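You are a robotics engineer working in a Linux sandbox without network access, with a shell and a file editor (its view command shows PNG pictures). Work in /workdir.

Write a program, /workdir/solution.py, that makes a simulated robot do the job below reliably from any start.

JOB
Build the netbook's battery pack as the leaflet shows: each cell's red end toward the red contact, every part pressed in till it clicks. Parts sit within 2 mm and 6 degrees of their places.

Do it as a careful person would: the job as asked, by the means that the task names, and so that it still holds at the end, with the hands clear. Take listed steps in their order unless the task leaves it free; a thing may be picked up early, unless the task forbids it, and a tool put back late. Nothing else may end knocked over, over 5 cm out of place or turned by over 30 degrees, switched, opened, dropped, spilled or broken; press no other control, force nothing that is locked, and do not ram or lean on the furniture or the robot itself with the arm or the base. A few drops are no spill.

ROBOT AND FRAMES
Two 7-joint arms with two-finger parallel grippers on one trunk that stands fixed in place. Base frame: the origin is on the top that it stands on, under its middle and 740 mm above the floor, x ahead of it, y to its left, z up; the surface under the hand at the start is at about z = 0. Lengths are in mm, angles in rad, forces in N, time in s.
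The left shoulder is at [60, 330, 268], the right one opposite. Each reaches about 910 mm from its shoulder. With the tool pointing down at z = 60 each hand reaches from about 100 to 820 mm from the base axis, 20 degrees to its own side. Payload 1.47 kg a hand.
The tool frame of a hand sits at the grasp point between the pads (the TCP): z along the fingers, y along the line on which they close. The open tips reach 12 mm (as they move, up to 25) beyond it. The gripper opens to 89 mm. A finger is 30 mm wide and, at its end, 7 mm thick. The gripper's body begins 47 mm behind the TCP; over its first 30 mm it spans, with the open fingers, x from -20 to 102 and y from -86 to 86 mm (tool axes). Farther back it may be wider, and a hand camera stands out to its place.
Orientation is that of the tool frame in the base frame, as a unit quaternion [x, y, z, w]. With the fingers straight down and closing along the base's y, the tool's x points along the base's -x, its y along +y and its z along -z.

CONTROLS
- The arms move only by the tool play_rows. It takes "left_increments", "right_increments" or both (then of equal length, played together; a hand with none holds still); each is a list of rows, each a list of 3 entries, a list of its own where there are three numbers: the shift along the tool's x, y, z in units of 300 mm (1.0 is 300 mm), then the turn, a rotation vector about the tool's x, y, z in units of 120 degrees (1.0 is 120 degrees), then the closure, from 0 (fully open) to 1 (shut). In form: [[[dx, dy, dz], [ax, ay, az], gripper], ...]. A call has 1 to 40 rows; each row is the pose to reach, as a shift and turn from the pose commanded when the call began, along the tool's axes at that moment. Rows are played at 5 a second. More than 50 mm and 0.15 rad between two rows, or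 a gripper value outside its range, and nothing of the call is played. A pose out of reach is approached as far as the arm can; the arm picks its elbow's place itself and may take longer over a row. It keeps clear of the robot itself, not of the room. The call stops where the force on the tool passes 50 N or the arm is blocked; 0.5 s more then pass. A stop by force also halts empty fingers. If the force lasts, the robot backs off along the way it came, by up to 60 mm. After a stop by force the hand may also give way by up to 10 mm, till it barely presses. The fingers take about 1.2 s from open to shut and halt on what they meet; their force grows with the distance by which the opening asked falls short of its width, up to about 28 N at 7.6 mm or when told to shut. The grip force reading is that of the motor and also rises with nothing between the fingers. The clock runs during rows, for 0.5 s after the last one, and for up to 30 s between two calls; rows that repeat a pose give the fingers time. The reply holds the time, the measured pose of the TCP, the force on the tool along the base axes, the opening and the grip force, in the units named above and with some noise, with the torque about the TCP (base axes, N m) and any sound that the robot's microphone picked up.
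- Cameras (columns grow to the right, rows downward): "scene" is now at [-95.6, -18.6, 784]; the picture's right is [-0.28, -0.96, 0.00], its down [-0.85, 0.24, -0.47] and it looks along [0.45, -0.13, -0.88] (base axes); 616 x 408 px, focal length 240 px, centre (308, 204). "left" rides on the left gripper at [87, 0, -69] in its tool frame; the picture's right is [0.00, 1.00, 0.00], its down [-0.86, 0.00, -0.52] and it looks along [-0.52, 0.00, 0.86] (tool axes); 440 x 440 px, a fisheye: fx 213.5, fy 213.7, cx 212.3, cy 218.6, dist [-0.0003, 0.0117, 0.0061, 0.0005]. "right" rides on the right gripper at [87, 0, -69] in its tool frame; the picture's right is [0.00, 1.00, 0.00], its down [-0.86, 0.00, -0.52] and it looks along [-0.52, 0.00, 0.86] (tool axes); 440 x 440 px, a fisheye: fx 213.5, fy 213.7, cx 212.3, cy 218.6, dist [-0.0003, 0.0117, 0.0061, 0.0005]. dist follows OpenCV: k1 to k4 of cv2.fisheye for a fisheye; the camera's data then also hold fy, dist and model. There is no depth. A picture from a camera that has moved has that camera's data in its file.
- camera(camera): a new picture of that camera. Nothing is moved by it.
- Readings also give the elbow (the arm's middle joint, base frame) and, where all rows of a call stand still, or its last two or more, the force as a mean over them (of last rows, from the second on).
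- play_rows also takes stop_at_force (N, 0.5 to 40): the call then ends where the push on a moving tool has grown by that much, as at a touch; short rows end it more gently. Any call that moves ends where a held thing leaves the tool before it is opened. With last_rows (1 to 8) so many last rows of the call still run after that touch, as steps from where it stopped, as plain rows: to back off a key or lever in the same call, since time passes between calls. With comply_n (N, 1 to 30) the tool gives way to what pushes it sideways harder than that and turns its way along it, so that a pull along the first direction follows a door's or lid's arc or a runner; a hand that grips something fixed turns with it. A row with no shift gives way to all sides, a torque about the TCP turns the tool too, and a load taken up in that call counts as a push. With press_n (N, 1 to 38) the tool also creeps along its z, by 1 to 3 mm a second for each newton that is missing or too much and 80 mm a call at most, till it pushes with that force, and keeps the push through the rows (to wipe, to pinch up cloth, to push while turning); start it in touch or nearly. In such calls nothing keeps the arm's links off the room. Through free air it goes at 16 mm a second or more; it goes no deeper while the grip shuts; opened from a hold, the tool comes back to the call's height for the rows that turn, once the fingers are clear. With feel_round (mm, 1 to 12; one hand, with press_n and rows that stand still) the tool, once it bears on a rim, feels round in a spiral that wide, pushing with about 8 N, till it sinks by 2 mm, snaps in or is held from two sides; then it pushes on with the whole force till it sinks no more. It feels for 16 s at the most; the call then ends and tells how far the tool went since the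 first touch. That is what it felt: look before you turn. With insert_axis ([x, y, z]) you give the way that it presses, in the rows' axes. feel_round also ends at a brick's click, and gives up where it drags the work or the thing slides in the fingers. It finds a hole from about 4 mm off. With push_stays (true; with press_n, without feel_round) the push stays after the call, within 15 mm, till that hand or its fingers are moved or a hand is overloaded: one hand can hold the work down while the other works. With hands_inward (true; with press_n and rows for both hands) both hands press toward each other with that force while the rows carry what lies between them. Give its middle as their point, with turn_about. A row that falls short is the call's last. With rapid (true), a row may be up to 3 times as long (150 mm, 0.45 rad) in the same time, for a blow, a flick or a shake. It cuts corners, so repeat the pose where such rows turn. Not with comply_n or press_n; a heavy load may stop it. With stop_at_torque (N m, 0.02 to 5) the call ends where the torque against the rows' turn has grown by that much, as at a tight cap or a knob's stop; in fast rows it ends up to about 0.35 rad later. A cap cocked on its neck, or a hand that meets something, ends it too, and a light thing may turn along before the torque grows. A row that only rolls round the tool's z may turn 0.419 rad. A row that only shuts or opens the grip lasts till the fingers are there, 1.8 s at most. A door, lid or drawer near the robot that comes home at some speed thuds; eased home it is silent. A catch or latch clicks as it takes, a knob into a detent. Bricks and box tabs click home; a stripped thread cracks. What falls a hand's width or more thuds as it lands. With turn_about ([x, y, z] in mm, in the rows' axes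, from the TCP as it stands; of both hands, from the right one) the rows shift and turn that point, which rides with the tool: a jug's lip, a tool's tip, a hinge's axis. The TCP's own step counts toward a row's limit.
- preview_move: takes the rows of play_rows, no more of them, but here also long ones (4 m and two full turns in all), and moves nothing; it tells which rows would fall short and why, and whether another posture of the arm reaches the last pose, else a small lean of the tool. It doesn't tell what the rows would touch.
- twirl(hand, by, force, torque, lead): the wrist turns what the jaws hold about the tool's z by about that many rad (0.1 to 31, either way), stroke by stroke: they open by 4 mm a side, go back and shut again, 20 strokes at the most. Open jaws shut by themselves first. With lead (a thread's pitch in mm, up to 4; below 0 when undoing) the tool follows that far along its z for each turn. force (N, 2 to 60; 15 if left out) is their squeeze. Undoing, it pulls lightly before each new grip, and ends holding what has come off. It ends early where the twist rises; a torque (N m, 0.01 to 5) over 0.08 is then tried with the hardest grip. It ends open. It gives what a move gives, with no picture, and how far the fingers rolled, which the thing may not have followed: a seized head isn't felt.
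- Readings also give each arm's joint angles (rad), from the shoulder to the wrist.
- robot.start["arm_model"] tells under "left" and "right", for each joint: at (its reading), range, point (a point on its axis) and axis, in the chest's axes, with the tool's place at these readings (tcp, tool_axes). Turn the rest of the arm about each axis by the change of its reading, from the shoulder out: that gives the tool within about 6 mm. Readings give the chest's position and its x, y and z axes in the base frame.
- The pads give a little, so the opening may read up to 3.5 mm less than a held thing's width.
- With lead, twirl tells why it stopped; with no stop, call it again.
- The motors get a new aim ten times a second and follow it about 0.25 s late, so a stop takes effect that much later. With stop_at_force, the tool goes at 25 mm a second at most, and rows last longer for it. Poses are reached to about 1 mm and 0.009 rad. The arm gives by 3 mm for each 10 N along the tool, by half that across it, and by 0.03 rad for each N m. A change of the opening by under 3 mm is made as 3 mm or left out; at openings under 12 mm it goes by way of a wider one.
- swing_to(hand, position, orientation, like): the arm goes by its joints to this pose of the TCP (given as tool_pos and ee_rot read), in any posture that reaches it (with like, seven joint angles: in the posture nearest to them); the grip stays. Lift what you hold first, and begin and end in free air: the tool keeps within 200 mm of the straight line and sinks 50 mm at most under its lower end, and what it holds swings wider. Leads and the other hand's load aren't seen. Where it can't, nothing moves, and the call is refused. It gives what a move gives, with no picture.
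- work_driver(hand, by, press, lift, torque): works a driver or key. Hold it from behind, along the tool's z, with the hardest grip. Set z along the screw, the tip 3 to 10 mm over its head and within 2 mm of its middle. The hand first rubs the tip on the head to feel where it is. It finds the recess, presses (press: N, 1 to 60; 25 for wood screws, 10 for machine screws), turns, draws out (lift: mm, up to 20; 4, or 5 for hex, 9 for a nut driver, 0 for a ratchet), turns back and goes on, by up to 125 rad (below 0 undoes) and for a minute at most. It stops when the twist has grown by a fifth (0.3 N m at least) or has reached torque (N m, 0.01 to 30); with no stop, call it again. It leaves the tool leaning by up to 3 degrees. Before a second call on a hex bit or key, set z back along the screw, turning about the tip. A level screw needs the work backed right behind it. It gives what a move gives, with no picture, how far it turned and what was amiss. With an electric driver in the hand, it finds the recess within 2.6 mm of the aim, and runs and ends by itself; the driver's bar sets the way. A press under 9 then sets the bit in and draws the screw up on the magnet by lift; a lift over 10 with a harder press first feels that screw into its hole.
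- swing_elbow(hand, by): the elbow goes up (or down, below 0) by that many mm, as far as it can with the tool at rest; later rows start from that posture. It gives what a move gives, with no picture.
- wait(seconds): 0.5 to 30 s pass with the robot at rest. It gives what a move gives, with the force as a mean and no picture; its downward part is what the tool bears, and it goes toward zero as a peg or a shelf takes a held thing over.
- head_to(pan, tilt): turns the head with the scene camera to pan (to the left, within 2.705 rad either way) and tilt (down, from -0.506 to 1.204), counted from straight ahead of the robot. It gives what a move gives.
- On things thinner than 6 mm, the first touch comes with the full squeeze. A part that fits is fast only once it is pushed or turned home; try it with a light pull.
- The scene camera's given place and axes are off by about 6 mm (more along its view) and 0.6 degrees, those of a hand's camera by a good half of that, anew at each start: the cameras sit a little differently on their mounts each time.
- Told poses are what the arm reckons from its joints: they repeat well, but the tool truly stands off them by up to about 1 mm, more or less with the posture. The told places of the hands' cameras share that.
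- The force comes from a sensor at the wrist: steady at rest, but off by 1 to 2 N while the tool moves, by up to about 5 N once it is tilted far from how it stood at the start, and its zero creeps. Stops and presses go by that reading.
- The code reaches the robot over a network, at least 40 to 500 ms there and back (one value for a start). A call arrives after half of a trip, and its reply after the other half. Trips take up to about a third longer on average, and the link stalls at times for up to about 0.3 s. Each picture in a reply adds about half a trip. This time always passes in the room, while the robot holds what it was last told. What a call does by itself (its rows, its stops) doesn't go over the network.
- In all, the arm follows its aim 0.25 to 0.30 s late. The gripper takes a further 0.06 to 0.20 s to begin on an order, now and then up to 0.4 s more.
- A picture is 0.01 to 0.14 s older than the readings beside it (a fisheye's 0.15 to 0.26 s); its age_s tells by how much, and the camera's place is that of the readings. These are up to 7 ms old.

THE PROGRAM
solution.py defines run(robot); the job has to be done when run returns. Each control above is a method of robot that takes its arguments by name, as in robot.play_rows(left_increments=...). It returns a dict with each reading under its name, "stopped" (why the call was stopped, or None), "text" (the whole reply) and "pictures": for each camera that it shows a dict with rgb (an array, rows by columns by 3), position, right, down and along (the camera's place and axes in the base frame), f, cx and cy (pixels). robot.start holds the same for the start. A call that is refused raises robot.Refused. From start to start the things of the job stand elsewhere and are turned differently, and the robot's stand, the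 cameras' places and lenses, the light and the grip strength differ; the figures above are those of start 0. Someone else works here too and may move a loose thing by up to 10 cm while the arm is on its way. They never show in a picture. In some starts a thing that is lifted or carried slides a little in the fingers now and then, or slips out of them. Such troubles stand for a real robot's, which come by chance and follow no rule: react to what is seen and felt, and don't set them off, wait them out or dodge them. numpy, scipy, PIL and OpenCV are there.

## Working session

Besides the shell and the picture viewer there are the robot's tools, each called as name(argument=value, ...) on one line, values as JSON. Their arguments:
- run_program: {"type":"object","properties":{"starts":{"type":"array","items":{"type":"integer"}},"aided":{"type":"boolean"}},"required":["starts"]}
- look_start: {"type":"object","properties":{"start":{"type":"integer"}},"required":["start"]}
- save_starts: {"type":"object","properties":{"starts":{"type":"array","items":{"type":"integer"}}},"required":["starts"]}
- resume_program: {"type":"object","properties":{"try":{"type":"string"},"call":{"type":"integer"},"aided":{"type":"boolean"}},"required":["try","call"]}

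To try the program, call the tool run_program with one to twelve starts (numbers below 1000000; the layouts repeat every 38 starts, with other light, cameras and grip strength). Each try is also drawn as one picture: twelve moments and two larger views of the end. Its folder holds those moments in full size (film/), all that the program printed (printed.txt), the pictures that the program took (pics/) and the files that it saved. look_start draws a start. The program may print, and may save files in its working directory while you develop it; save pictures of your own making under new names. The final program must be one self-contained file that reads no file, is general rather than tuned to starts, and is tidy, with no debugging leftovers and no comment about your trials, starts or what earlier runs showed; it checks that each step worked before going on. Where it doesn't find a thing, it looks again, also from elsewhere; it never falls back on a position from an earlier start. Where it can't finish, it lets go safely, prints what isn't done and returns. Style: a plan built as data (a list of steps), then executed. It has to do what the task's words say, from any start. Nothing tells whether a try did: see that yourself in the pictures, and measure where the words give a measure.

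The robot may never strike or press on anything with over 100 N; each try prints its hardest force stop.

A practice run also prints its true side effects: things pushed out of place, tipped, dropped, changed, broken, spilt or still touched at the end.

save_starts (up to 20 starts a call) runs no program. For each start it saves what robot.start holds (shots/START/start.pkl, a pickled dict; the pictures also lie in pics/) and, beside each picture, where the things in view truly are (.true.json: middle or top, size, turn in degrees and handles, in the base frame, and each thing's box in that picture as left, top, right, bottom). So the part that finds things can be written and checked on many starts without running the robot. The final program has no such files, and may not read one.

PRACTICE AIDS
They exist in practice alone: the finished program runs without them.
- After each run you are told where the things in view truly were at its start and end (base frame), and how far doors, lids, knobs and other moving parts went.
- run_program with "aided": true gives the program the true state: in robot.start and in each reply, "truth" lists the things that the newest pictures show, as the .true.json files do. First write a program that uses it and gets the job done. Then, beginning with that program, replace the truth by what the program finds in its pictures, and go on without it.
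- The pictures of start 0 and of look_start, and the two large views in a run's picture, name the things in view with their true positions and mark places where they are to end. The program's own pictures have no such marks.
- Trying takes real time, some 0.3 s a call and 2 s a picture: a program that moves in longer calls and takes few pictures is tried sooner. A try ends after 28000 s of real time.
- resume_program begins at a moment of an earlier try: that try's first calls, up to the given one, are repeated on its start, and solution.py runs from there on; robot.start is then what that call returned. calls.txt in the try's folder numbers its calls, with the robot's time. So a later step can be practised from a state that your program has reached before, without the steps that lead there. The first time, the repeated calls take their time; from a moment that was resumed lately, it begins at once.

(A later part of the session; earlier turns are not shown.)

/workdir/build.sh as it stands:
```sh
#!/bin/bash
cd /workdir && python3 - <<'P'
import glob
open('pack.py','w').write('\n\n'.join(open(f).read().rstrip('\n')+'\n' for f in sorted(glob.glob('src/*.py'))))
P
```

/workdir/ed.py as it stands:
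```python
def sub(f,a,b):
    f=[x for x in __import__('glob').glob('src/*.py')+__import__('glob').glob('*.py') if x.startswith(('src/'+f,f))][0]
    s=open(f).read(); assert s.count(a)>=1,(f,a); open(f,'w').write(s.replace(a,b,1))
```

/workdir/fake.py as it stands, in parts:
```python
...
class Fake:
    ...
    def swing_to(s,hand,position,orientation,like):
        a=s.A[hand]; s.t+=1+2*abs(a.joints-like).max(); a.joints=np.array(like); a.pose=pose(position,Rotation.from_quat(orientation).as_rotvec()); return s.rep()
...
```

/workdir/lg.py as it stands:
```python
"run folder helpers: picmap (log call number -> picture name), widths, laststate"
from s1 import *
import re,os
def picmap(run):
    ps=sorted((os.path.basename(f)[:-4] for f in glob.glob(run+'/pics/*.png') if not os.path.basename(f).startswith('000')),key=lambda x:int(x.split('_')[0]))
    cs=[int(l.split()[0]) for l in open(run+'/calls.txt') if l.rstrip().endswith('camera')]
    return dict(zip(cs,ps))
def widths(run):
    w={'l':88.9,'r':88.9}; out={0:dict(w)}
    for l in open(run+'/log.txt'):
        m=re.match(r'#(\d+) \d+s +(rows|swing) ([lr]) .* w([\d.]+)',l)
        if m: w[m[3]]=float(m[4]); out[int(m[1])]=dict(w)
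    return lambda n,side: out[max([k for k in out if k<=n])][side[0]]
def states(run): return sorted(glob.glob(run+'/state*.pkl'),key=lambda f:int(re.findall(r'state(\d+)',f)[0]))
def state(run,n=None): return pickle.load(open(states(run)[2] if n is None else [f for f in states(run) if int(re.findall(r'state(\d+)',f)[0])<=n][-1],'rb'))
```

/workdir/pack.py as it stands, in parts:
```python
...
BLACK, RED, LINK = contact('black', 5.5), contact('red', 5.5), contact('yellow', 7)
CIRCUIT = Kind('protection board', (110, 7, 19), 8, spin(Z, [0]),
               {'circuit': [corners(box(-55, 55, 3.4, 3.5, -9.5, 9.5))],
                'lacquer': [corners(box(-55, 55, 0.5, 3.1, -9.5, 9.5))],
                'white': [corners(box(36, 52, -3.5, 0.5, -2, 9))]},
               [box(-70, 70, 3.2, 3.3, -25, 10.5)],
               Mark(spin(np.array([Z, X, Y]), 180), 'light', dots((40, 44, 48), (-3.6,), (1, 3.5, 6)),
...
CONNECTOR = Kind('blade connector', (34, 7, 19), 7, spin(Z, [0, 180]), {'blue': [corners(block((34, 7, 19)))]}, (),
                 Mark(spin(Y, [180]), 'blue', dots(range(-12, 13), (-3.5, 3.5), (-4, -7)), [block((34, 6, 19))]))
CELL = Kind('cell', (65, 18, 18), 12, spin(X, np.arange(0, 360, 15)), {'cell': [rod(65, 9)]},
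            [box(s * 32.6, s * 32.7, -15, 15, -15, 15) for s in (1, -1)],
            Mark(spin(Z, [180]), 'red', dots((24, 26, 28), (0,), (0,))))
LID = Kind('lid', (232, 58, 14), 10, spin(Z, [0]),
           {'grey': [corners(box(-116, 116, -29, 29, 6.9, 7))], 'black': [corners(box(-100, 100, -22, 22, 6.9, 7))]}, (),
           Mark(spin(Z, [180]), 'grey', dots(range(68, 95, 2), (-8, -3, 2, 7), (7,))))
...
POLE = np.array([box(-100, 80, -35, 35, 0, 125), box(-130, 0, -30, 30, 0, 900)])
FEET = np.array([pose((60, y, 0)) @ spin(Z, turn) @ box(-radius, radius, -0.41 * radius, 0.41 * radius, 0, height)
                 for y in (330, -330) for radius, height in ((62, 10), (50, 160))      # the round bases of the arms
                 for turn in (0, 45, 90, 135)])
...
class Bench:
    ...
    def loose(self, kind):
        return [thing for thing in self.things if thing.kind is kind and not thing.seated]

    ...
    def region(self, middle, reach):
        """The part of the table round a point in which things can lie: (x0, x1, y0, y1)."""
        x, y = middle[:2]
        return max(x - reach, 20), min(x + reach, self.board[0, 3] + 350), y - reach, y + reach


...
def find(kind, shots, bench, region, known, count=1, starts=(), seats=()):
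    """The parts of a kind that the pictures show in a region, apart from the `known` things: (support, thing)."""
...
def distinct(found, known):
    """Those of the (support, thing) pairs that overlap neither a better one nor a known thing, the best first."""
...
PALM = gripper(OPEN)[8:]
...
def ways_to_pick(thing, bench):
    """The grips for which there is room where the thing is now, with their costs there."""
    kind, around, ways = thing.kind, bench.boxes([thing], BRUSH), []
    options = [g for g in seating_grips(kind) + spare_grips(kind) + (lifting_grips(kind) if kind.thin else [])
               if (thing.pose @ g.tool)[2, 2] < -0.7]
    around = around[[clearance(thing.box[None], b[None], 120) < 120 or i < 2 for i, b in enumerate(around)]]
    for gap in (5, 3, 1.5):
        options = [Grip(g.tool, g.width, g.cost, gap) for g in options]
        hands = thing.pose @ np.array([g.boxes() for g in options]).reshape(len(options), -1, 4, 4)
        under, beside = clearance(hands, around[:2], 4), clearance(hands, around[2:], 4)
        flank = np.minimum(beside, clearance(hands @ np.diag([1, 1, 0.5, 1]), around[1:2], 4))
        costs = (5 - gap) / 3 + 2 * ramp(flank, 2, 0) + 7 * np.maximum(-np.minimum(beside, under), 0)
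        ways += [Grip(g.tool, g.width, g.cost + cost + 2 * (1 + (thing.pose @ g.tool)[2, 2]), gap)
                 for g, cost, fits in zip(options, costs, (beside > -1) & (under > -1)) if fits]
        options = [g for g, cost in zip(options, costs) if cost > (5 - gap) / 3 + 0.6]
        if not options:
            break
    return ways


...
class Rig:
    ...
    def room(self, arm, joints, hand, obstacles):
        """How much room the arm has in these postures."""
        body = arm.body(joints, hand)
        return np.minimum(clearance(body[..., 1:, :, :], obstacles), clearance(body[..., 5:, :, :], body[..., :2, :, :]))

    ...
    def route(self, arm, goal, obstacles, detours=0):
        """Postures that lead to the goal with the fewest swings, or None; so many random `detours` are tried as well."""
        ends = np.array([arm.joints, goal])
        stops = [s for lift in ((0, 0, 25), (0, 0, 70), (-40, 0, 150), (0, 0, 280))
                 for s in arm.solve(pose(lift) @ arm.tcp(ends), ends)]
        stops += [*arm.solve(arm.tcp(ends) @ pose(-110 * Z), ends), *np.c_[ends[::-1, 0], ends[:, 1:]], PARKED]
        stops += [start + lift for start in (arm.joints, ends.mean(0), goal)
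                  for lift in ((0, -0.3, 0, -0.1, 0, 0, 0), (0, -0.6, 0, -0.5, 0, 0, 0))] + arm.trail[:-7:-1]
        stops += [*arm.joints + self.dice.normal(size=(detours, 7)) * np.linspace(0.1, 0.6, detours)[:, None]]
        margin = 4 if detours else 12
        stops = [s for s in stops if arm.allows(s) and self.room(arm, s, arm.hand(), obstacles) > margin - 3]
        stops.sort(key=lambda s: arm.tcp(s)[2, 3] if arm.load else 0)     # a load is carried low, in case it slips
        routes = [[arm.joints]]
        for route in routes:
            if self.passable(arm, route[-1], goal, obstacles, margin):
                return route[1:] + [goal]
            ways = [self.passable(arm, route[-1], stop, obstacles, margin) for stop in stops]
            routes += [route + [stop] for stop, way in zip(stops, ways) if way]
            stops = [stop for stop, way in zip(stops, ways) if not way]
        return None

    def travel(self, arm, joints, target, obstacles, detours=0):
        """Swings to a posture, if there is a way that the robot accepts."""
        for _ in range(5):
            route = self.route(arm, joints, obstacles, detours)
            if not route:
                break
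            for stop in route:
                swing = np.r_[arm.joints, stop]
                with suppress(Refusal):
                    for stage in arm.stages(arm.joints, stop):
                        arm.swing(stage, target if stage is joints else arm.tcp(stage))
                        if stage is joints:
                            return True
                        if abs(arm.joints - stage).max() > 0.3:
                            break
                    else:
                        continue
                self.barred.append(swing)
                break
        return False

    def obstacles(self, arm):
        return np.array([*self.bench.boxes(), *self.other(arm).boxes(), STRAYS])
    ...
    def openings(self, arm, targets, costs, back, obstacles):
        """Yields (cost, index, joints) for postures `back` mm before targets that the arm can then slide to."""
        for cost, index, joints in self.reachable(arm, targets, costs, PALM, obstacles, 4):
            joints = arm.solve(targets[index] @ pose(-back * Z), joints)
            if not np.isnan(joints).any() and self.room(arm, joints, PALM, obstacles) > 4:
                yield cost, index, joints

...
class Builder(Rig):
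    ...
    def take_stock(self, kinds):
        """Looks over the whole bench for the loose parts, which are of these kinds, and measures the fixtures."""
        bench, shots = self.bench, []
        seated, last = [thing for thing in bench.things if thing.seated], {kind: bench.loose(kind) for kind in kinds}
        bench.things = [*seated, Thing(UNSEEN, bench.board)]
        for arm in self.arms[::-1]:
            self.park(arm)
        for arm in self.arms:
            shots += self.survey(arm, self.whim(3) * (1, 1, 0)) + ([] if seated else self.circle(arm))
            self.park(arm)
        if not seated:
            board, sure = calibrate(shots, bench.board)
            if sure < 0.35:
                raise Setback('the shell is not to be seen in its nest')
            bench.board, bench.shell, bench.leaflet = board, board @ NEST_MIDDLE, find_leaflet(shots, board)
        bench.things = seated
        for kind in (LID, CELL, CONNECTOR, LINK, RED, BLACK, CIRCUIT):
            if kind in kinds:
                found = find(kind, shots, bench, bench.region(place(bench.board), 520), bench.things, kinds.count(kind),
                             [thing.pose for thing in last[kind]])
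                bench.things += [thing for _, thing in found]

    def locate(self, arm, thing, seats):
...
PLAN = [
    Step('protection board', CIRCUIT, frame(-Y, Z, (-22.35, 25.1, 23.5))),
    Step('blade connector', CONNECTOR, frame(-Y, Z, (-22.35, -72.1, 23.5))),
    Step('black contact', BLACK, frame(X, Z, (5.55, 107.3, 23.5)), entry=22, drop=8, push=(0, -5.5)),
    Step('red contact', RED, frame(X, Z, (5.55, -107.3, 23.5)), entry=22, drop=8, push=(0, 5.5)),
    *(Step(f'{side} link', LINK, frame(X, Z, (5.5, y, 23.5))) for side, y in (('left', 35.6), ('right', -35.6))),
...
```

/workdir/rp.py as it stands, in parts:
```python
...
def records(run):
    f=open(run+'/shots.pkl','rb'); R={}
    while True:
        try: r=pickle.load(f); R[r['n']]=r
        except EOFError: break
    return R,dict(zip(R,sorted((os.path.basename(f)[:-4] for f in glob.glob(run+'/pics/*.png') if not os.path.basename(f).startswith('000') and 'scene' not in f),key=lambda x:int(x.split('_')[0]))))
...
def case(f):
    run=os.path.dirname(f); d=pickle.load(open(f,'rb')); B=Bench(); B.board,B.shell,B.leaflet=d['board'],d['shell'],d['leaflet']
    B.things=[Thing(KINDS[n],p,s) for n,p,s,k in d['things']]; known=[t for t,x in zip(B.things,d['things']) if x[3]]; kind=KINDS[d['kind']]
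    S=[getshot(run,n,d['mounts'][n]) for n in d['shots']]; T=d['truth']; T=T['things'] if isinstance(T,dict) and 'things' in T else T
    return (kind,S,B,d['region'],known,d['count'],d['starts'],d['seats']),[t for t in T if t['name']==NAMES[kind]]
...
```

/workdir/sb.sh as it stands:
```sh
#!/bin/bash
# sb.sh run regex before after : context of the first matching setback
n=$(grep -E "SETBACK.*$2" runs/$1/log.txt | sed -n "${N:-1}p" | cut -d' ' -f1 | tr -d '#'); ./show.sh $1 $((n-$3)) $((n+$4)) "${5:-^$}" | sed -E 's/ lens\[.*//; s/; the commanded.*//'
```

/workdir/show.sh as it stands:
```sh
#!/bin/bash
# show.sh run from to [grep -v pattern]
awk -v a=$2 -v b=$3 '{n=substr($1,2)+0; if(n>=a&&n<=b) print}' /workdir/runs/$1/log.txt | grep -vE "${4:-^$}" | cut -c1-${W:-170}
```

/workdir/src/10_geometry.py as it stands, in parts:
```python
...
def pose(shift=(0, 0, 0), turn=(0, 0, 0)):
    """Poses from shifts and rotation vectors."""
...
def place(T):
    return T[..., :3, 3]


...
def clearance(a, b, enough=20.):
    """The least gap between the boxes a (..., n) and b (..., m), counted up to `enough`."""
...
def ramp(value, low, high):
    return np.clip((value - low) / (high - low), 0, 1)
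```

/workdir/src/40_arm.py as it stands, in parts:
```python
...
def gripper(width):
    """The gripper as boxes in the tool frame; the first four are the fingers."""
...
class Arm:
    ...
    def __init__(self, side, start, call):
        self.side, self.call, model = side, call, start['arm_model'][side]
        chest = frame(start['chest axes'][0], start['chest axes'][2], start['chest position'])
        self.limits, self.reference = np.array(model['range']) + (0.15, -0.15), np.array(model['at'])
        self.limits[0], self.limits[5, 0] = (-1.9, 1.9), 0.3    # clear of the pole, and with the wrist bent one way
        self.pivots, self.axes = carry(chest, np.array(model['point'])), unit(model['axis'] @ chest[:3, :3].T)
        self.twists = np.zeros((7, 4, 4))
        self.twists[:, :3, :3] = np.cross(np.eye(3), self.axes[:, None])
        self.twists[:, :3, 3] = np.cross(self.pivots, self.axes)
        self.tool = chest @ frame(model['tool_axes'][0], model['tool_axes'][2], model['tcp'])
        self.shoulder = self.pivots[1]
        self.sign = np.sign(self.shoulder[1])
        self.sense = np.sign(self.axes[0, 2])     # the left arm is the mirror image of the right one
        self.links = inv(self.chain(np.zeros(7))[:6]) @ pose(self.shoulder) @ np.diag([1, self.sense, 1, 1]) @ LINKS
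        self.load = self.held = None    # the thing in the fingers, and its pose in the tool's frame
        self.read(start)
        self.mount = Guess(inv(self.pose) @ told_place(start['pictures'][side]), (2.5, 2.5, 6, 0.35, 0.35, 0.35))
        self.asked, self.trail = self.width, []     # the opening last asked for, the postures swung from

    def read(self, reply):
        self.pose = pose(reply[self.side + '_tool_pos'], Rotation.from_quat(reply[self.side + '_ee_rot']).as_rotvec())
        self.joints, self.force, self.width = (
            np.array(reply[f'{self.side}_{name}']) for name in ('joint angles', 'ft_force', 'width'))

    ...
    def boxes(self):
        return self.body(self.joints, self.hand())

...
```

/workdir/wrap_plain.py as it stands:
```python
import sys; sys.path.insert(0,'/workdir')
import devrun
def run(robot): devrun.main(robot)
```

```bash
cd /workdir; N=1 ./sb.sh 046_start206 'met something' 14 130 'swing|feel 6' | cut -c1-190 | head -90; echo; N=1 ./sb.sh 046_start214 'cannot get' 30 30 'feel 6' | cut -c1-170 | head -70
```

```text
#113 255s   find blade connector 0.53 [140.9, 263.0, 15.6] x[0.9, 0.43, 0.0] z[0.43, -0.9, -0.0] err[-0.1, -0.0, 0.6] true yaw25.0 tilt90 2s
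#113 255s pick right 
#114 260s    rows r n1 d[0.0, -0.0, 0.0] a[0.0, -0.0, -0.0] feel None -> [195.9, 254.3, 95.1] F[-0.1, -0.1, 0.0] w44.0 
#117 266s    rows r n1 d[0.0, 0.0, 0.0] a[-0.0, -0.0, -0.0] feel None -> [170.4, 276.9, 76.6] F[0.0, 0.1, -0.1] w28.8 
#119 267s   pick sup [0.6, 0.44, 0.33] moved [-0.1, 0.2, 0.1, -0.0, -0.1, 0.3] err[-0.1, -0.2, 0.7] true yaw25.0 tilt90
#119 267s close_on right w19.0 gap5 cost9.8 tool [12.7, 26.3, 0.0] x[0.87, -0.5, 0.0] z[-0.5, -0.87, 0.0]
#121 271s    rows r n3 d[0.0, 0.3, 14.6] a[0.0, 0.3, 0.1] feel 4 -> [157.6, 270.8, 51.8] F[0.0, 0.0, -0.2] w28.8 
#122 272s    rows r n3 d[-0.0, 0.0, -35.0] a[-0.0, -0.0, -0.0] feel None -> [173.1, 277.9, 80.9] F[0.1, 0.1, -0.3] w28.8 
#122 272s SETBACK close_on the fingers met something beside the blade connector
#122 272s SETBACK pick the fingers met something beside the blade connector
#122 272s back_off 
#122 272s ===== blade connector cpu 155
#122 272s locate left 
#131 293s   find blade connector 0.61 [141.1, 262.8, 15.7] x[0.9, 0.43, -0.0] z[0.43, -0.9, 0.0] err[0.1, -0.2, 0.7] true yaw25.0 tilt90 0s
#131 293s pick left 
#132 296s    rows l n1 d[0.0, 0.0, 0.0] a[0.0, -0.0, 0.0] feel None -> [150.4, 253.1, 102.9] F[0.0, -2.0, -0.8] w44.0 
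#135 302s    rows l n1 d[0.0, -0.0, 0.0] a[-0.0, 0.0, 0.0] feel None -> [180.2, 281.2, 69.0] F[-0.5, 0.0, -1.0] w28.8 
#137 303s   pick sup [0.61, 0.63, 0.45] moved [0.1, -0.3, -0.4, -0.1, -0.0, -0.1] err[0.0, 0.1, 0.4] true yaw25.0 tilt90
#137 303s close_on left w19.0 gap5 cost10.8 tool [15.1, 25.4, 0.0] x[-0.71, 0.71, 0.0] z[-0.71, -0.71, 0.0]
#141 310s    rows l n4 d[0.1, 0.5, 15.3] a[0.1, -0.0, 0.0] feel 4 -> [158.7, 271.9, 45.0] F[-0.7, 0.0, -1.1] w28.8 
#142 311s    rows l n3 d[-0.0, 0.0, -35.0] a[-0.0, -0.0, 0.0] feel None -> [180.0, 283.1, 69.8] F[-0.4, -0.2, -1.3] w28.8 
#142 311s SETBACK close_on the fingers met something beside the blade connector
#142 311s SETBACK pick the fingers met something beside the blade connector
#142 311s back_off 
#143 314s    rows l n4 d[21.2, -0.1, -21.2] a[-0.0, -0.0, 0.0] feel 8 -> [180.5, 283.4, 99.8] F[-0.7, 0.0, -1.4] w28.8 
#144 318s ===== blade connector cpu 159
#144 318s locate right 
#152 334s   find blade connector 0.50 [141.2, 263.2, 15.5] x[0.9, 0.44, 0.0] z[0.44, -0.9, 0.0] err[0.2, 0.2, 0.5] true yaw25.0 tilt90 4s
#152 334s pick right 
#153 341s    rows r n1 d[-0.0, 0.0, 0.0] a[0.0, -0.0, -0.0] feel None -> [169.6, 145.8, 84.5] F[0.0, 0.3, -0.1] w44.0 
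#167 377s    rows r n1 d[0.0, 0.0, 0.0] a[-0.0, 0.0, -0.0] feel None -> [167.7, 276.4, 76.6] F[0.1, -0.1, -0.2] w28.8 
#169 378s   pick sup [0.41, 0.59, 0.33] moved [-0.1, 0.3, 0.1, -0.1, -0.1, 0.2] err[0.2, 0.1, 0.8] true yaw25.0 tilt90
#169 378s close_on right w19.0 gap5 cost10.0 tool [9.9, 27.0, 0.0] x[0.87, -0.5, 0.0] z[-0.5, -0.87, 0.0]
#171 382s    rows r n4 d[0.9, -0.2, 16.3] a[-0.0, -0.2, -0.2] feel 4 -> [156.6, 270.5, 54.9] F[0.1, -0.2, 0.0] w28.8 
#172 384s    rows r n3 d[0.0, -0.0, -35.0] a[-0.0, 0.0, 0.0] feel None -> [171.1, 277.1, 84.7] F[0.1, -0.2, -0.2] w28.8 
#172 384s SETBACK close_on the fingers met something beside the blade connector
#172 384s SETBACK pick the fingers met something beside the blade connector
#172 384s back_off 
#174 389s ===== blade connector cpu 168
#174 389s take_stock 
#200 438s   find lid 0.70 [390.3, -45.1, 19.3] x[-0.0, -1.0, 0.01] z[0.0, 0.01, 1.0] err[0.3, -0.1, 0.3] true yaw-90.0 tilt0 7s
#200 438s   find cell 0.64 [161.8, -145.5, 21.0] x[-1.0, 0.02, -0.01] z[-0.01, -0.0, 1.0] err[-0.2, -0.5, 0.0] true yaw179.0 tilt56 10s
#200 438s   find blade connector 0.42 [140.7, 262.8, 15.5] x[0.89, 0.46, 0.0] z[0.46, -0.89, 0.0] err[-0.3, -0.2, 0.5] true yaw25.0 tilt90 5s
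#200 438s   find yellow contact 0.36 [351.3, 345.1, 8.4] x[-0.33, 0.86, -0.39] z[0.94, 0.33, -0.07] err[0.3, 0.1, -2.6] true yaw90.0 tilt98 21s
#200 438s   find red contact 0.65 [293.5, 276.7, 14.7] x[-0.62, 0.78, -0.0] z[0.78, 0.62, 0.0] err[-0.5, -0.3, -0.3] true yaw-140.0 tilt90 6s
#200 438s   find black contact 0.68 [279.9, 112.7, 15.0] x[0.08, 1.0, -0.0] z[1.0, -0.08, 0.0] err[-0.1, -0.3, 0.0] true yaw-6.0 tilt90 6s
#200 438s locate right 
#208 482s   find blade connector 0.49 [141.2, 263.3, 15.7] x[0.9, 0.43, 0.0] z[0.43, -0.9, 0.0] err[0.2, 0.3, 0.7] true yaw25.0 tilt90 4s
#208 482s pick right 
#209 489s    rows r n1 d[0.0, 0.0, 0.0] a[0.0, 0.0, 0.0] feel None -> [169.1, 146.0, 83.6] F[0.0, -0.2, 0.1] w44.0 
#212 498s    rows r n1 d[0.0, 0.0, 0.0] a[-0.0, -0.0, -0.0] feel None -> [173.4, 278.0, 77.2] F[-0.1, -0.2, 0.1] w28.8 
#214 499s   pick sup [0.41, 0.58, 0.32] moved [-0.1, 0.4, 0.2, 0.0, 0.0, 0.1] err[0.2, 0.1, 1.1] true yaw25.0 tilt90
#214 499s close_on right w19.0 gap5 cost10.3 tool [15.5, 27.0, 0.0] x[0.87, -0.5, 0.0] z[-0.5, -0.87, 0.0]
#218 506s    rows r n4 d[0.1, -0.5, 15.3] a[-0.1, 0.2, 0.1] feel 4 -> [157.5, 271.3, 47.9] F[0.1, -0.1, -0.1] w28.8 
#219 508s    rows r n3 d[0.0, -0.0, -35.0] a[-0.0, 0.0, 0.0] feel None -> [173.3, 278.2, 77.6] F[-0.1, -0.2, 0.1] w28.8 
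#219 508s SETBACK close_on the fingers met something beside the blade connector
#219 508s SETBACK pick the fingers met something beside the blade connector
#219 508s back_off 
#221 513s ===== blade connector cpu 233
#221 513s locate left 
#228 525s   find blade connector 0.54 [140.9, 263.0, 15.5] x[0.9, 0.43, 0.0] z[0.43, -0.9, 0.0] err[-0.1, 0.0, 0.5] true yaw25.0 tilt90 3s
#228 525s nudge left 
#229 531s    rows l n1 d[0.0, 0.0, 0.0] a[-0.0, 0.0, 0.0] feel None -> [95.3, 130.1, 94.9] F[0.4, -1.5, -1.0] w0.0 
#229 531s SETBACK nudge the left hand cannot get there
#229 531s back_off 
#230 534s ===== blade connector cpu 238
#230 534s locate left 
#237 553s   find blade connector 0.53 [141.2, 263.2, 15.5] x[0.9, 0.43, 0.0] z[0.43, -0.9, 0.0] err[0.2, 0.2, 0.5] true yaw25.0 tilt90 1s
#237 553s pick left 
#238 557s    rows l n1 d[0.0, -0.0, 0.0] a[0.0, -0.0, 0.0] feel None -> [202.8, 232.1, 76.4] F[-0.9, 0.6, -1.6] w43.6 
#241 567s    rows l n1 d[0.0, -0.0, 0.0] a[-0.0, 0.0, 0.0] feel None -> [178.0, 280.5, 68.6] F[-0.3, 0.0, -1.3] w24.8 
#243 569s   pick sup [0.59, 0.45, 0.52] moved [0.1, -0.1, -0.3, -0.1, -0.0, 0.1] err[0.2, 0.4, 0.3] true yaw25.0 tilt90
#243 569s close_on left w19.0 gap3 cost11.7 tool [12.3, 25.4, 0.0] x[-0.71, 0.71, 0.0] z[-0.71, -0.71, 0.0]
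#246 574s    rows l n4 d[-0.1, 0.4, 15.3] a[-0.1, 0.1, 0.2] feel 4 -> [154.0, 269.7, 43.2] F[-0.3, 0.1, -1.4] w24.8 
#247 576s    rows l n3 d[0.0, 0.0, -35.0] a[-0.0, 0.0, -0.0] feel None -> [176.4, 280.8, 68.2] F[-0.5, -0.1, -1.5] w24.8 
#247 576s SETBACK close_on the fingers met something beside the blade connector
#247 576s SETBACK pick the fingers met something beside the blade connector
#247 576s back_off 
#248 578s    rows l n4 d[21.2, -0.2, -21.2] a[0.0, -0.0, -0.0] feel 8 -> [176.3, 280.9, 98.4] F[-0.2, 0.2, -1.3] w24.8 
#249 582s ===== blade connector cpu 244
#249 582s locate right 

#123 235s   pick sup [0.18, 0.65, 0.53, 0.26] moved [0.1, 0.1, -0.1, 0.1, 0.1, -0.0] err[-1.0, 1.3, 0.8] true yaw160.0 tilt83
#123 235s close_on right w34.0 gap5 cost4.4 tool [0.0, 23.8, 15.0] x[0.0, 0.0, 1.0] z[0.0, -1.0, 0.0]
#127 240s    rows r n4 d[0.1, -0.4, 15.4] a[0.1, -0.1, 0.1] feel 4 -> [169.2, 91.9, 34.7] F[-0.7, -0.4, 0.3] w43.5 
#128 242s    rows r n1 d[0.0, 0.0, 0.0] a[-0.0, 0.0, -0.0] feel None -> [169.2, 91.9, 34.7] F[-0.8, -0.4, 0.8] w33.9 
#129 243s    rows r n6 d[8.0, 16.2, -41.2] a[-0.0, 0.0, -0.0] feel None -> [169.8, 92.0, 79.9] F[-0.5, -0.1, -0.2] w33.9 
#129 243s ===== blade connector cpu 193
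#129 243s hand_over right 
#130 244s    rows l n1 d[0.0, -0.0, 0.0] a[0.0, -0.0, 0.0] feel None -> [323.6, 330.0, 423.2] F[0.1, 0.2, -0.4] w34.8 
#130 244s present right 
#131 247s    swing r [308.0, 80.0, 94.0] q[1.0, 0.2, 0.1, 2.2, -0.0, 0.7, -0.5] dq0.04 w33.9 
#132 250s    swing r [308.0, 53.0, 105.0] q[1.1, 0.1, 0.0, 2.4, -0.9, 0.6, 0.9] dq0.06 w33.9 
#133 252s    swing r [245.0, 52.0, 107.0] q[1.2, -0.1, 0.0, 2.7, -1.7, 0.5, 2.3] dq0.05 w33.9 
#133 252s REFUSED swing_to it found no way there; nothing moved [285.0, 76.1, 120.9] [0.45, 0.07, 0.0, 2.38, 0.66, 1.27, -0.99]
#134 253s    swing l [324.0, 330.0, 493.0] q[0.0, -0.5, -0.0, 1.7, -0.0, 2.0, 0.0] dq0.00 w34.8 
#134 253s REFUSED swing_to it found no way there; nothing moved [285.0, 76.1, 120.9] [0.45, 0.07, 0.0, 2.38, 0.66, 1.27, -0.99]
#135 255s    swing l [323.0, 330.0, 563.0] q[0.0, -0.3, -0.0, 1.3, -0.0, 2.2, 0.0] dq0.00 w34.8 
#135 255s REFUSED swing_to it found no way there; nothing moved [285.0, 76.1, 120.9] [0.45, 0.07, 0.0, 2.38, 0.66, 1.27, -0.99]
#136 257s    swing l [324.0, 330.0, 633.0] q[0.0, 0.1, -0.0, 0.5, 0.0, 2.6, 0.0] dq0.04 w34.8 
#136 257s REFUSED swing_to it found no way there; nothing moved [285.0, 76.1, 120.9] [0.45, 0.07, 0.0, 2.38, 0.66, 1.27, -0.99]
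#137 260s    swing l [352.0, 115.0, 198.0] q[0.3, 0.1, 0.0, 2.1, 0.5, 1.6, -0.9] dq0.17 w34.8 
#137 260s REFUSED swing_to it found no way there; nothing moved [285.0, 76.1, 120.9] [0.45, 0.07, 0.0, 2.38, 0.66, 1.27, -0.99]
#138 261s    swing l [419.0, 155.0, 275.0] q[-0.0, 0.2, 0.2, 1.7, 0.5, 1.8, -0.9] dq0.06 w34.8 
#138 261s REFUSED swing_to it found no way there; nothing moved [285.0, 76.1, 120.9] [0.45, 0.07, 0.0, 2.38, 0.66, 1.27, -0.99]
#139 263s    swing l [380.0, 156.0, 426.0] q[0.0, 0.1, 0.1, 1.5, 0.6, 2.2, -0.7] dq0.00 w34.8 
#139 263s REFUSED swing_to it found no way there; nothing moved [285.0, 76.1, 120.9] [0.45, 0.07, 0.0, 2.38, 0.66, 1.27, -0.99]
#140 265s    swing l [447.0, 195.0, 504.0] q[-0.0, 0.6, 0.1, 0.5, 0.7, 2.6, -0.4] dq0.04 w34.8 
#140 265s REFUSED swing_to it found no way there; nothing moved [285.0, 76.1, 120.9] [0.45, 0.07, 0.0, 2.38, 0.66, 1.27, -0.99]
#141 268s    swing l [285.0, 76.0, 401.0] q[0.4, -0.2, 0.0, 1.9, 0.6, 1.9, -0.6] dq0.02 w34.8 
#142 269s    swing l [379.0, 215.0, 121.0] q[-0.1, 0.1, 0.0, 2.4, 0.7, 1.3, -1.0] dq0.18 w34.8 
#142 269s REFUSED swing_to it found no way there; nothing moved [285.0, 76.1, 120.9] [0.45, 0.07, 0.0, 2.38, 0.66, 1.27, -0.99]
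#143 271s    swing l [339.0, 216.0, 270.0] q[0.1, -0.3, -0.2, 2.3, 0.6, 1.6, -0.7] dq0.01 w34.8 
#143 271s REFUSED swing_to it found no way there; nothing moved [285.0, 76.1, 120.9] [0.45, 0.07, 0.0, 2.38, 0.66, 1.27, -0.99]
#143 271s REFUSED swing_to it found no way there; nothing moved [285.0, 76.1, 120.9] [0.45, 0.07, 0.0, 2.38, 0.66, 1.27, 2.15]
#144 272s    swing l [379.0, 282.0, 347.0] q[-0.1, -0.2, -0.2, 2.0, 0.5, 1.9, -0.8] dq0.02 w34.8 
#144 272s REFUSED swing_to it found no way there; nothing moved [285.0, 76.1, 120.9] [0.45, 0.07, 0.0, 2.38, 0.66, 1.27, 2.15]
#145 274s    swing l [339.0, 281.0, 498.0] q[-0.1, -0.2, -0.2, 1.6, 0.6, 2.3, -0.6] dq0.04 w34.8 
#145 274s REFUSED swing_to it found no way there; nothing moved [285.0, 76.1, 120.9] [0.45, 0.07, 0.0, 2.38, 0.66, 1.27, 2.15]
#146 275s    swing l [338.0, 281.0, 568.0] q[-0.1, -0.1, -0.2, 1.3, 0.8, 2.5, -0.4] dq0.05 w34.8 
#146 275s REFUSED swing_to it found no way there; nothing moved [285.0, 76.1, 120.9] [0.45, 0.07, 0.0, 2.38, 0.66, 1.27, 2.15]
#147 277s    swing l [338.0, 280.0, 637.0] q[-0.2, 0.2, -0.3, 0.7, 1.2, 2.7, -0.1] dq0.07 w34.8 
#147 277s REFUSED swing_to it found no way there; nothing moved [285.0, 76.1, 120.9] [0.45, 0.07, 0.0, 2.38, 0.66, 1.27, 2.15]
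#148 281s    swing l [352.0, 115.0, 198.0] q[0.3, 0.1, 0.0, 2.1, 0.5, 1.6, 2.2] dq0.03 w34.8 
#148 281s REFUSED swing_to it found no way there; nothing moved [285.0, 76.1, 120.9] [0.45, 0.07, 0.0, 2.38, 0.66, 1.27, 2.15]
#149 282s    swing l [419.0, 155.0, 275.0] q[0.2, 0.2, -0.0, 1.8, 0.5, 1.8, 2.2] dq0.06 w34.8 
#149 282s REFUSED swing_to it found no way there; nothing moved [285.0, 76.1, 120.9] [0.45, 0.07, 0.0, 2.38, 0.66, 1.27, 2.15]
#150 284s    swing l [379.0, 155.0, 425.0] q[0.2, 0.1, -0.1, 1.5, 0.6, 2.2, 2.4] dq0.00 w34.8 
#150 284s REFUSED swing_to it found no way there; nothing moved [285.0, 76.1, 120.9] [0.45, 0.07, 0.0, 2.38, 0.66, 1.27, 2.15]
#151 286s    swing l [446.0, 195.0, 503.0] q[0.0, 0.6, -0.1, 0.5, 0.8, 2.6, 2.6] dq0.02 w34.8 
#151 286s REFUSED swing_to it found no way there; nothing moved [285.0, 76.1, 120.9] [0.45, 0.07, 0.0, 2.38, 0.66, 1.27, 2.15]
#152 289s    swing l [369.0, 190.0, 121.0] q[0.0, 0.1, 0.0, 2.4, 0.7, 1.3, 2.1] dq0.10 w34.8 
#152 289s REFUSED swing_to it found no way there; nothing moved [285.0, 76.1, 120.9] [0.45, 0.07, 0.0, 2.38, 0.66, 1.27, 2.15]
#152 289s SETBACK hand_over the left hand cannot get there
#152 289s back_off 
#152 289s ===== blade connector cpu 196
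#152 289s hand_over right 
#153 292s    swing l [324.0, 330.0, 423.0] q[0.0, -0.6, 0.0, 2.0, 0.0, 1.8, 0.0] dq0.01 w34.8 
#154 293s    rows l n1 d[-0.0, 0.0, 0.0] a[0.0, 0.0, 0.0] feel None -> [323.8, 330.0, 423.1] F[-0.5, -0.2, -0.1] w34.8 
#154 293s present right 
#155 295s    swing r [245.0, 52.0, 107.0] q[1.2, -0.1, 0.0, 2.7, -1.7, 0.5, 2.3] dq0.05 w33.9 
#156 297s    swing l [84.0, 332.0, 714.0] q[0.0, -1.2, -0.0, 1.5, -0.0, 1.8, 0.0] dq1.38 w34.8 
#157 299s    swing l [84.0, 332.0, 784.0] q[-0.9, -0.7, -0.6, 0.9, 1.0, 2.3, -0.5] dq0.06 w34.8 
#158 301s    swing l [441.0, 335.0, 554.0] q[-0.2, -0.3, -0.3, 1.7, 0.8, 1.8, -0.8] dq0.01 w34.8 
#158 301s REFUSED swing_to it found no way there; nothing moved [285.4, 76.0, 120.9] [0.45, 0.08, 0.0, 2.38, 0.66, 1.27, -0.99]
#158 301s REFUSED swing_to it found no way there; nothing moved [285.4, 76.0, 120.9] [0.45, 0.08, 0.0, 2.38, 0.66, 1.27, -0.99]
#159 304s    swing l [440.0, 336.0, 623.0] q[-0.2, -0.2, -0.3, 1.3, 0.9, 1.9, -0.6] dq0.08 w34.8 
#159 304s REFUSED swing_to it found no way there; nothing moved [285.4, 76.0, 120.9] [0.45, 0.08, 0.0, 2.38, 0.66, 1.27, -0.99]
#160 305s    swing l [439.0, 335.0, 694.0] q[-0.3, 0.1, -0.3, 0.8, 1.1, 2.2, -0.4] dq0.13 w34.8 
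#161 308s    swing l [526.0, 183.0, 432.0] q[0.1, 0.1, -0.2, 1.6, 0.9, 1.7, -0.7] dq0.03 w34.8 
#161 308s REFUSED swing_to it found no way there; nothing moved [285.4, 76.0, 120.9] [0.45, 0.08, 0.0, 2.38, 0.66, 1.27, -0.99]
#161 308s REFUSED swing_to it found no way there; nothing moved [285.4, 76.0, 120.9] [0.45, 0.08, 0.0, 2.38, 0.66, 1.27, -0.99]
```

```bash
cd /workdir; ./show.sh 046_start206 249 330 'swing|feel 6|feel None|sup' | cut -c1-150 | head -24; python3 - <<'P'
import re,glob,ast
for f in sorted(glob.glob('runs/04[46]*/log.txt')):
    cur=None; out=[]
    for l in open(f):
        m=re.search(r'REFUSED swing_to.*?(\[.*?\]) (\[.*?\])',l)
        if m:
            p,q=map(ast.literal_eval,m.groups()); key=([round(v) for v in p],round(q[6],1))
            if cur and cur[0]==key: cur[1]+=1
            else: cur=[key,1,'']; out.append(cur)
        m=re.search(r'swing \w (\[.*?\]) q(\[.*?\])',l)
        if m and cur:
            p,q=map(ast.literal_eval,m.groups())
            if max(abs(a-b) for a,b in zip(p,cur[0][0]))<1.1 and abs(q[6]-cur[0][1])<.15: cur[2]='OK'; cur=None
    if out: print(f[5:17],[(o[0][0],o[1],o[2]) for o in out][:12])
P
```

```text
#249 582s ===== blade connector cpu 244
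#249 582s locate right 
#260 607s   find blade connector 0.50 [140.6, 263.4, 15.6] x[0.91, 0.43, 0.0] z[0.43, -0.91, 0.0] err[-0.4, 0.4, 0.6] true yaw25.0 tilt90 3s
#260 607s pick right 
#267 626s close_on right w34.0 gap5 cost10.0 tool [0.0, 26.5, 4.4] x[0.0, -0.5, 0.87] z[0.0, -0.87, -0.5]
#271 632s    rows r n3 d[0.4, -0.3, 14.7] a[-0.3, -0.1, 0.1] feel 4 -> [142.0, 258.8, 41.6] F[0.3, 0.0, -0.1] w44.0 
#273 635s ===== blade connector cpu 252
#273 635s lay_down right 
#276 644s    rows r n10 d[0.8, 0.7, 46.4] a[-0.3, -0.0, -0.1] feel 3 -> [183.9, 39.1, 42.4] F[-0.3, -0.3, 0.7] w34.0 stopped in row 10 (right hand): t
#278 648s ===== blade connector cpu 253
#278 648s locate right 
#284 659s   find blade connector 0.56 [181.5, 35.9, 15.8] x[-0.71, 0.7, 0.0] z[0.7, 0.71, 0.0] err[0.5, -0.1, 0.8] true yaw135.0 tilt90 5s
#284 659s pick right 
#288 672s close_on right w34.0 gap5 cost3.3 tool [0.0, 23.8, 0.0] x[0.0, 0.0, 1.0] z[0.0, -1.0, 0.0]
#290 676s    rows r n3 d[0.3, 0.4, 14.9] a[-0.2, -0.1, 0.2] feel 4 -> [182.3, 36.0, 39.2] F[0.2, -0.1, -0.2] w44.8 
#292 680s ===== blade connector cpu 261
#292 680s hand_over right 
#293 682s present right 
#302 699s   orient kept 0.84
#303 701s close_on left w7.0 gap5.0 cost1.3 tool [0.0, 0.0, 27.6] x[-1.0, 0.0, 0.0] z[0.0, 0.0, -1.0]
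#305 704s    rows l n3 d[-0.3, 0.1, 14.9] a[-0.1, 0.2, -0.3] feel 4 -> [349.1, 164.7, 99.8] F[-1.1, 0.7, -1.4] w16.8 
#308 709s ===== blade connector cpu 264
#308 709s insert left 
#316 727s   orient kept 0.05
044_start200 [([182, -324, 81], 5, ''), ([182, -326, 81], 5, ''), ([182, -322, 81], 2, ''), ([182, -324, 81], 5, ''), ([182, -326, 81], 5, ''), ([181, -314, 81], 5, ''), ([182, -322, 81], 5, ''), ([183, -328, 81], 2, ''), ([181, -312, 81], 5, ''), ([183, -330, 81], 1, ''), ([184, -340, 81], 5, ''), ([181, -312, 81], 1, '')]
044_start201 [([362, 347, 82], 5, ''), ([362, 347, 82], 5, ''), ([362, 350, 82], 5, ''), ([362, 350, 82], 5, ''), ([362, 347, 83], 5, ''), ([362, 353, 82], 5, ''), ([362, 347, 83], 5, ''), ([362, 344, 82], 5, ''), ([362, 353, 82], 5, '')]
046_start206 [([165, 275, 77], 5, ''), ([165, 275, 76], 5, '')]
046_start214 [([285, 76, 121], 10, ''), ([285, 76, 121], 10, ''), ([285, 76, 121], 9, ''), ([285, 76, 121], 8, ''), ([400, -94, 231], 2, '')]
```

```bash
cd /workdir; export OMP_NUM_THREADS=1; cat > b1.py <<'P'
"model clearance between the hand and the arms' feet / the pole at the end of close_on moves"
from rp import *
import re,ast
rows=[]
for log in sorted(glob.glob('runs/04[0-6]*/log.txt')+glob.glob('runs/039*/log.txt')):
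    run=os.path.dirname(log); L=open(log).read().split('\n'); R=records(run)[0]
    for i,l in enumerate(L):
        if ' close_on ' in l and 'SETBACK' not in l:
            n=int(l.split()[0][1:]); side=l.split()[3]
            if n not in R or R[n]['side']!=side: continue
            for j in range(i+1,min(i+6,len(L))):
                m=re.search(r'd(\[.*?\]).*feel 4 -> (\[.*?\]) F\[.*?\] w([\d.]+) ?(.*)',L[j])
                if m:
                    d,p=map(ast.literal_eval,m.groups()[:2]); T=R[n]['told'].copy(); T[:3,3]=p
                    prev=ast.literal_eval(re.search(r'-> (\[.*?\])',L[j-1]).group(1)); short=d[2]-(np.array(p)-prev)@T[:3,2]
                    g=T@gripper(float(m.group(3)))
                    c=[clearance(g,b,80) for b in (FEET[:8] if side=='left' else FEET[8:],FEET[8:] if side=='left' else FEET[:8],POLE)]
                    if min(c)<45: rows.append((min(c),run[5:],n,side,np.round(c),round(short,1),m.group(4)[:20]))
                    break
for r in sorted(rows,key=lambda r:r[0])[:40]: print(*r[1:])
P
python3 b1.py
```

```text
039_start161 610 left [80. 80.  1.] -0.4 
044_start199 625 left [80. 80.  2.] 0.0 
043_start196 467 left [80. 80.  4.] -0.0 
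044_start205 563 right [80. 80.  5.] 0.6 
042_start186 119 left [80. 80.  5.] 0.4 
042_start182 666 left [80.  6. 80.] 16.7 
042_start182 682 left [80.  6. 80.] 20.1 
044_start205 134 right [80. 80.  6.] -0.2 
039_start167 122 right [80. 80.  7.] 0.5 
044_start202 431 left [80. 80.  7.] -0.2 
046_start214 123 right [80. 80.  9.] -0.3 
043_start197 478 left [80.  9. 80.] -0.7 
044_start202 121 right [80. 80. 10.] -0.7 
044_start198 599 left [80. 80. 10.] -0.2 
043_start191 802 right [80. 80. 11.] 0.5 
039_start163 583 right [80. 80. 12.] -0.5 
043_start190 134 left [80. 80. 13.] -0.2 
044_start201 761 right [80. 80. 14.] 0.1 
046_start206 169 right [80. 14. 80.] 14.4 
042_start186 597 left [80. 15. 80.] 37.8 
046_start206 214 right [80. 15. 80.] 6.0 
039_start169 704 right [80. 80. 15.] -0.4 
046_start206 119 right [80. 16. 80.] 11.6 
042_start186 629 left [80. 16. 80.] 0.6 
042_start185 197 right [80. 80. 17.] 0.4 
044_start200 399 left [80. 80. 18.] -0.2 
044_start204 124 left [80. 80. 18.] 1.1 
039_start166 130 left [80. 80. 19.] -0.0 
043_start190 363 left [80. 80. 20.] -0.6 
046_start206 243 left [20. 80. 80.] 3.2 
039_start177 350 right [80. 80. 21.] 0.4 
039_start174 419 left [80. 80. 21.] -0.5 
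042_start182 699 right [22. 80. 80.] 0.1 
043_start190 611 right [80. 80. 22.] -0.4 
042_start183 541 right [80. 22. 80.] -0.5 
046_start206 267 right [80. 23. 80.] -0.1 
046_start206 137 left [24. 80. 80.] 6.2 
039_start174 116 right [80. 64. 24.] -0.0 
042_start181 535 right [80. 80. 25.] 0.8 
039_start175 114 left [80. 80. 27.] 0.5 
```

```bash
cd /workdir; export OMP_NUM_THREADS=1; python3 - <<'P'
from ed import sub
sub('45','''        costs = (5 - gap) / 3 + 2 * ramp(flank, 2, 0) + 7 * np.maximum(-np.minimum(beside, under), 0)
''','''        costs = ((5 - gap) / 3 + 2 * ramp(flank, 2, 0) + 7 * np.maximum(-np.minimum(beside, under), 0)
                 + 6 * ramp(clearance(hands, FEET, 26), 26, 12))    # the robot keeps its distance from its own feet
''')
sub('60','''        bench.things = seated
        for kind in (LID, CELL, CONNECTOR, LINK, RED, BLACK, CIRCUIT):
            if kind in kinds:
                found = find(kind, shots, bench, bench.region(place(bench.board), 520), bench.things, kinds.count(kind),
                             [thing.pose for thing in last[kind]])
                bench.things += [thing for _, thing in found]
''','''        bench.things, found = seated, []
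        for kind in (LID, CELL, CONNECTOR, LINK, RED, BLACK, CIRCUIT):
            if kind in kinds:
                found += find(kind, shots, bench, bench.region(place(bench.board), 520), bench.things, kinds.count(kind),
                              [thing.pose for thing in last[kind]])
                bench.things = seated + [thing for sure, thing in found if sure > 0.3]    # faint ones mask no others
        bench.things = seated + [thing for _, thing in distinct(found, seated)]
''')
sub('40','''        self.asked, self.trail = self.width, []     # the opening last asked for, the postures swung from
''','''        self.asked, self.trail = self.width, []     # the opening last asked for, the postures swung from
        self.shunned = []                           # the postures that the robot would not take up
''')
sub('50','''        ends = np.array([arm.joints, goal])
        stops = [s for lift''','''        if not detours and any(abs(goal - posture).max() < 0.1 for posture in arm.shunned):
            return None
        ends = np.array([arm.joints, goal])
        stops = [s for lift''')
sub('50','''        for _ in range(5):
            route = self.route(arm, joints, obstacles, detours)
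            if not route:
                break
''','''        for _ in range(5 if detours else 2):
            route = self.route(arm, joints, obstacles, detours)
            if not route:
                return False
''')
sub('50','''                self.barred.append(swing)
                break
        return False
''','''                self.barred.append(swing)
                break
        arm.shunned.append(joints)
        return False
''')
P
./build.sh; cat > b2.py <<'P'
"replay of the first stock-taking and of grip ranking near a foot"
from rp import *
args,T=case(glob.glob('runs/046_start211/find48_cel*.pkl')[0]); kind,S,B=args[:3]; B.things=[]; seated=[]; found=[]
kinds=[s.kind for s in PLAN]
for kind in (LID,CELL,CONNECTOR,LINK,RED):
    found+=find(kind,S,B,args[3],B.things,kinds.count(kind)); B.things=seated+[t for s,t in found if s>0.3]
print([(t.kind.name,round(s,2),place(t.pose).round().tolist()) for s,t in distinct(found,seated)][-8:],len(found),len(distinct(found,seated)))
args,T=case(glob.glob('runs/046_start206/find113_*.pkl')[0]); B=args[2]; th=B.loose(CONNECTOR)[0]
for w in sorted(ways_to_pick(th,B),key=lambda w:w.cost)[:6]: print(round(w.cost,1),w.width,w.gap,place(w.tool).round(1),w.tool[:3,2].round(2),clearance(th.pose@w.boxes(),FEET,50).round())
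P
python3 b2.py
```

```text
[('cell', np.float64(0.79), [424.0, -240.0, 26.0]), ('cell', np.float64(0.77), [230.0, -326.0, 21.0]), ('yellow contact', np.float64(0.74), [488.0, 315.0, 15.0]), ('lid', np.float64(0.74), [440.0, -45.0, 20.0]), ('cell', np.float64(0.7), [163.0, 8.0, 16.0]), ('yellow contact', np.float64(0.63), [464.0, 142.0, 15.0]), ('red contact', np.float64(0.63), [407.0, 296.0, 15.0]), ('blade connector', np.float64(0.44), [248.0, -37.0, 16.0])] 11 10
9.2 34.0 5 [ 0.  21.6 12. ] [ 0. -1.  0.] 4.0
9.4 34.0 5 [ 0.  22.6 12. ] [ 0. -1.  0.] 4.0
9.5 34.0 5 [ 0.  21.6 15. ] [ 0. -1.  0.] 7.0
9.8 34.0 5 [ 0.  23.8 12. ] [ 0. -1.  0.] 4.0
9.8 34.0 5 [ 0.  22.6 15. ] [ 0. -1.  0.] 7.0
9.9 34.0 3 [ 0.  21.6 12. ] [ 0. -1.  0.] 4.0
```

```bash
cd /workdir; export OMP_NUM_THREADS=1; python3 - <<'P'
from ed import sub
sub('45','6 * ramp(clearance(hands, FEET, 26), 26, 12))    # the robot','(26 - clearance(hands, FEET, 26)) / 2)      # the robot')
P
./build.sh; sed -i '3,6d' b2.py; python3 b2.py; grep -n "def travel" -A24 pack.py; cp wrap_plain.py solution.py
```

```text
1045:    def travel(self, arm, joints, target, obstacles, detours=0):
1046-        """Swings to a posture, if there is a way that the robot accepts."""
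1047-        for _ in range(5 if detours else 2):
1048-            route = self.route(arm, joints, obstacles, detours)
1049-            if not route:
1050-                return False
1051-            for stop in route:
1052-                swing = np.r_[arm.joints, stop]
1053-                with suppress(Refusal):
1054-                    for stage in arm.stages(arm.joints, stop):
1055-                        arm.swing(stage, target if stage is joints else arm.tcp(stage))
1056-                        if stage is joints:
1057-                            return True
1058-                        if abs(arm.joints - stage).max() > 0.3:
1059-                            break
1060-                    else:
1061-                        continue
1062-                self.barred.append(swing)
1063-                break
1064-        arm.shunned.append(joints)
1065-        return False
1066-
1067-    def obstacles(self, arm):
1068-        return np.array([*self.bench.boxes(), *self.other(arm).boxes(), STRAYS])
1069-
Traceback (most recent call last):
  File "/workdir/b2.py", line 3, in <module>
    print([(t.kind.name,round(s,2),place(t.pose).round().tolist()) for s,t in distinct(found,seated)][-8:],len(found),len(distinct(found,seated)))
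                                                                                       ^^^^^
NameError: name 'found' is not defined. Did you mean: 'round'?
```

```bash
cd /workdir; export OMP_NUM_THREADS=1; python3 - <<'P'
from ed import sub
sub('50','''        if not detours and any(abs(goal - posture).max() < 0.1 for posture in arm.shunned):
            return None
''','')
sub('50','''            if not np.isnan(joints).any() and self.room(arm, joints, PALM, obstacles) > 4:
''','''            if (not np.isnan(joints).any() and all(abs(joints - posture).max() > 0.1 for posture in arm.shunned)
                    and self.room(arm, joints, PALM, obstacles) > 4):
''')
P
./build.sh; sed -i '/found/d' b2.py; python3 b2.py; diff final_045.py pack.py
```

```text
11.1 34.0 5 [ 0.  26.9  3.4] [ 0.   -0.97 -0.26] 17.0
11.1 34.0 5 [ 0.  26.5  6.4] [ 0.   -0.87 -0.5 ] 24.0
11.1 34.0 5 [ 0.  25.8  8.4] [ 0.   -0.87 -0.5 ] 24.0
11.2 34.0 5 [ 0.  26.5  8.4] [ 0.   -0.87 -0.5 ] 25.0
11.2 34.0 5 [ 0.  25.8  6.4] [ 0.   -0.87 -0.5 ] 23.0
11.3 34.0 5 [ 0.  25.  13.5] [ 0.   -0.71 -0.71] 26.0
712a713
>         self.shunned = []                           # the postures that the robot would not take up
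919c920,921
<         costs = (5 - gap) / 3 + 2 * ramp(flank, 2, 0) + 7 * np.maximum(-np.minimum(beside, under), 0)
---
>         costs = ((5 - gap) / 3 + 2 * ramp(flank, 2, 0) + 7 * np.maximum(-np.minimum(beside, under), 0)
>                  + (26 - clearance(hands, FEET, 26)) / 2)      # the robot keeps its distance from its own feet
1043c1045
<         for _ in range(5):
---
>         for _ in range(5 if detours else 2):
1046c1048
<                 break
---
>                 return False
1059a1062
>         arm.shunned.append(joints)
1075c1078,1079
<             if not np.isnan(joints).any() and self.room(arm, joints, PALM, obstacles) > 4:
---
>             if (not np.isnan(joints).any() and all(abs(joints - posture).max() > 0.1 for posture in arm.shunned)
>                     and self.room(arm, joints, PALM, obstacles) > 4):
1189c1193
<         bench.things = seated
---
>         bench.things, found = seated, []
1192,1194c1196,1199
<                 found = find(kind, shots, bench, bench.region(place(bench.board), 520), bench.things, kinds.count(kind),
<                              [thing.pose for thing in last[kind]])
<                 bench.things += [thing for _, thing in found]
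---
>                 found += find(kind, shots, bench, bench.region(place(bench.board), 520), bench.things, kinds.count(kind),
>                               [thing.pose for thing in last[kind]])
>                 bench.things = seated + [thing for sure, thing in found if sure > 0.3]    # faint ones mask no others
>         bench.things = seated + [thing for _, thing in distinct(found, seated)]
```

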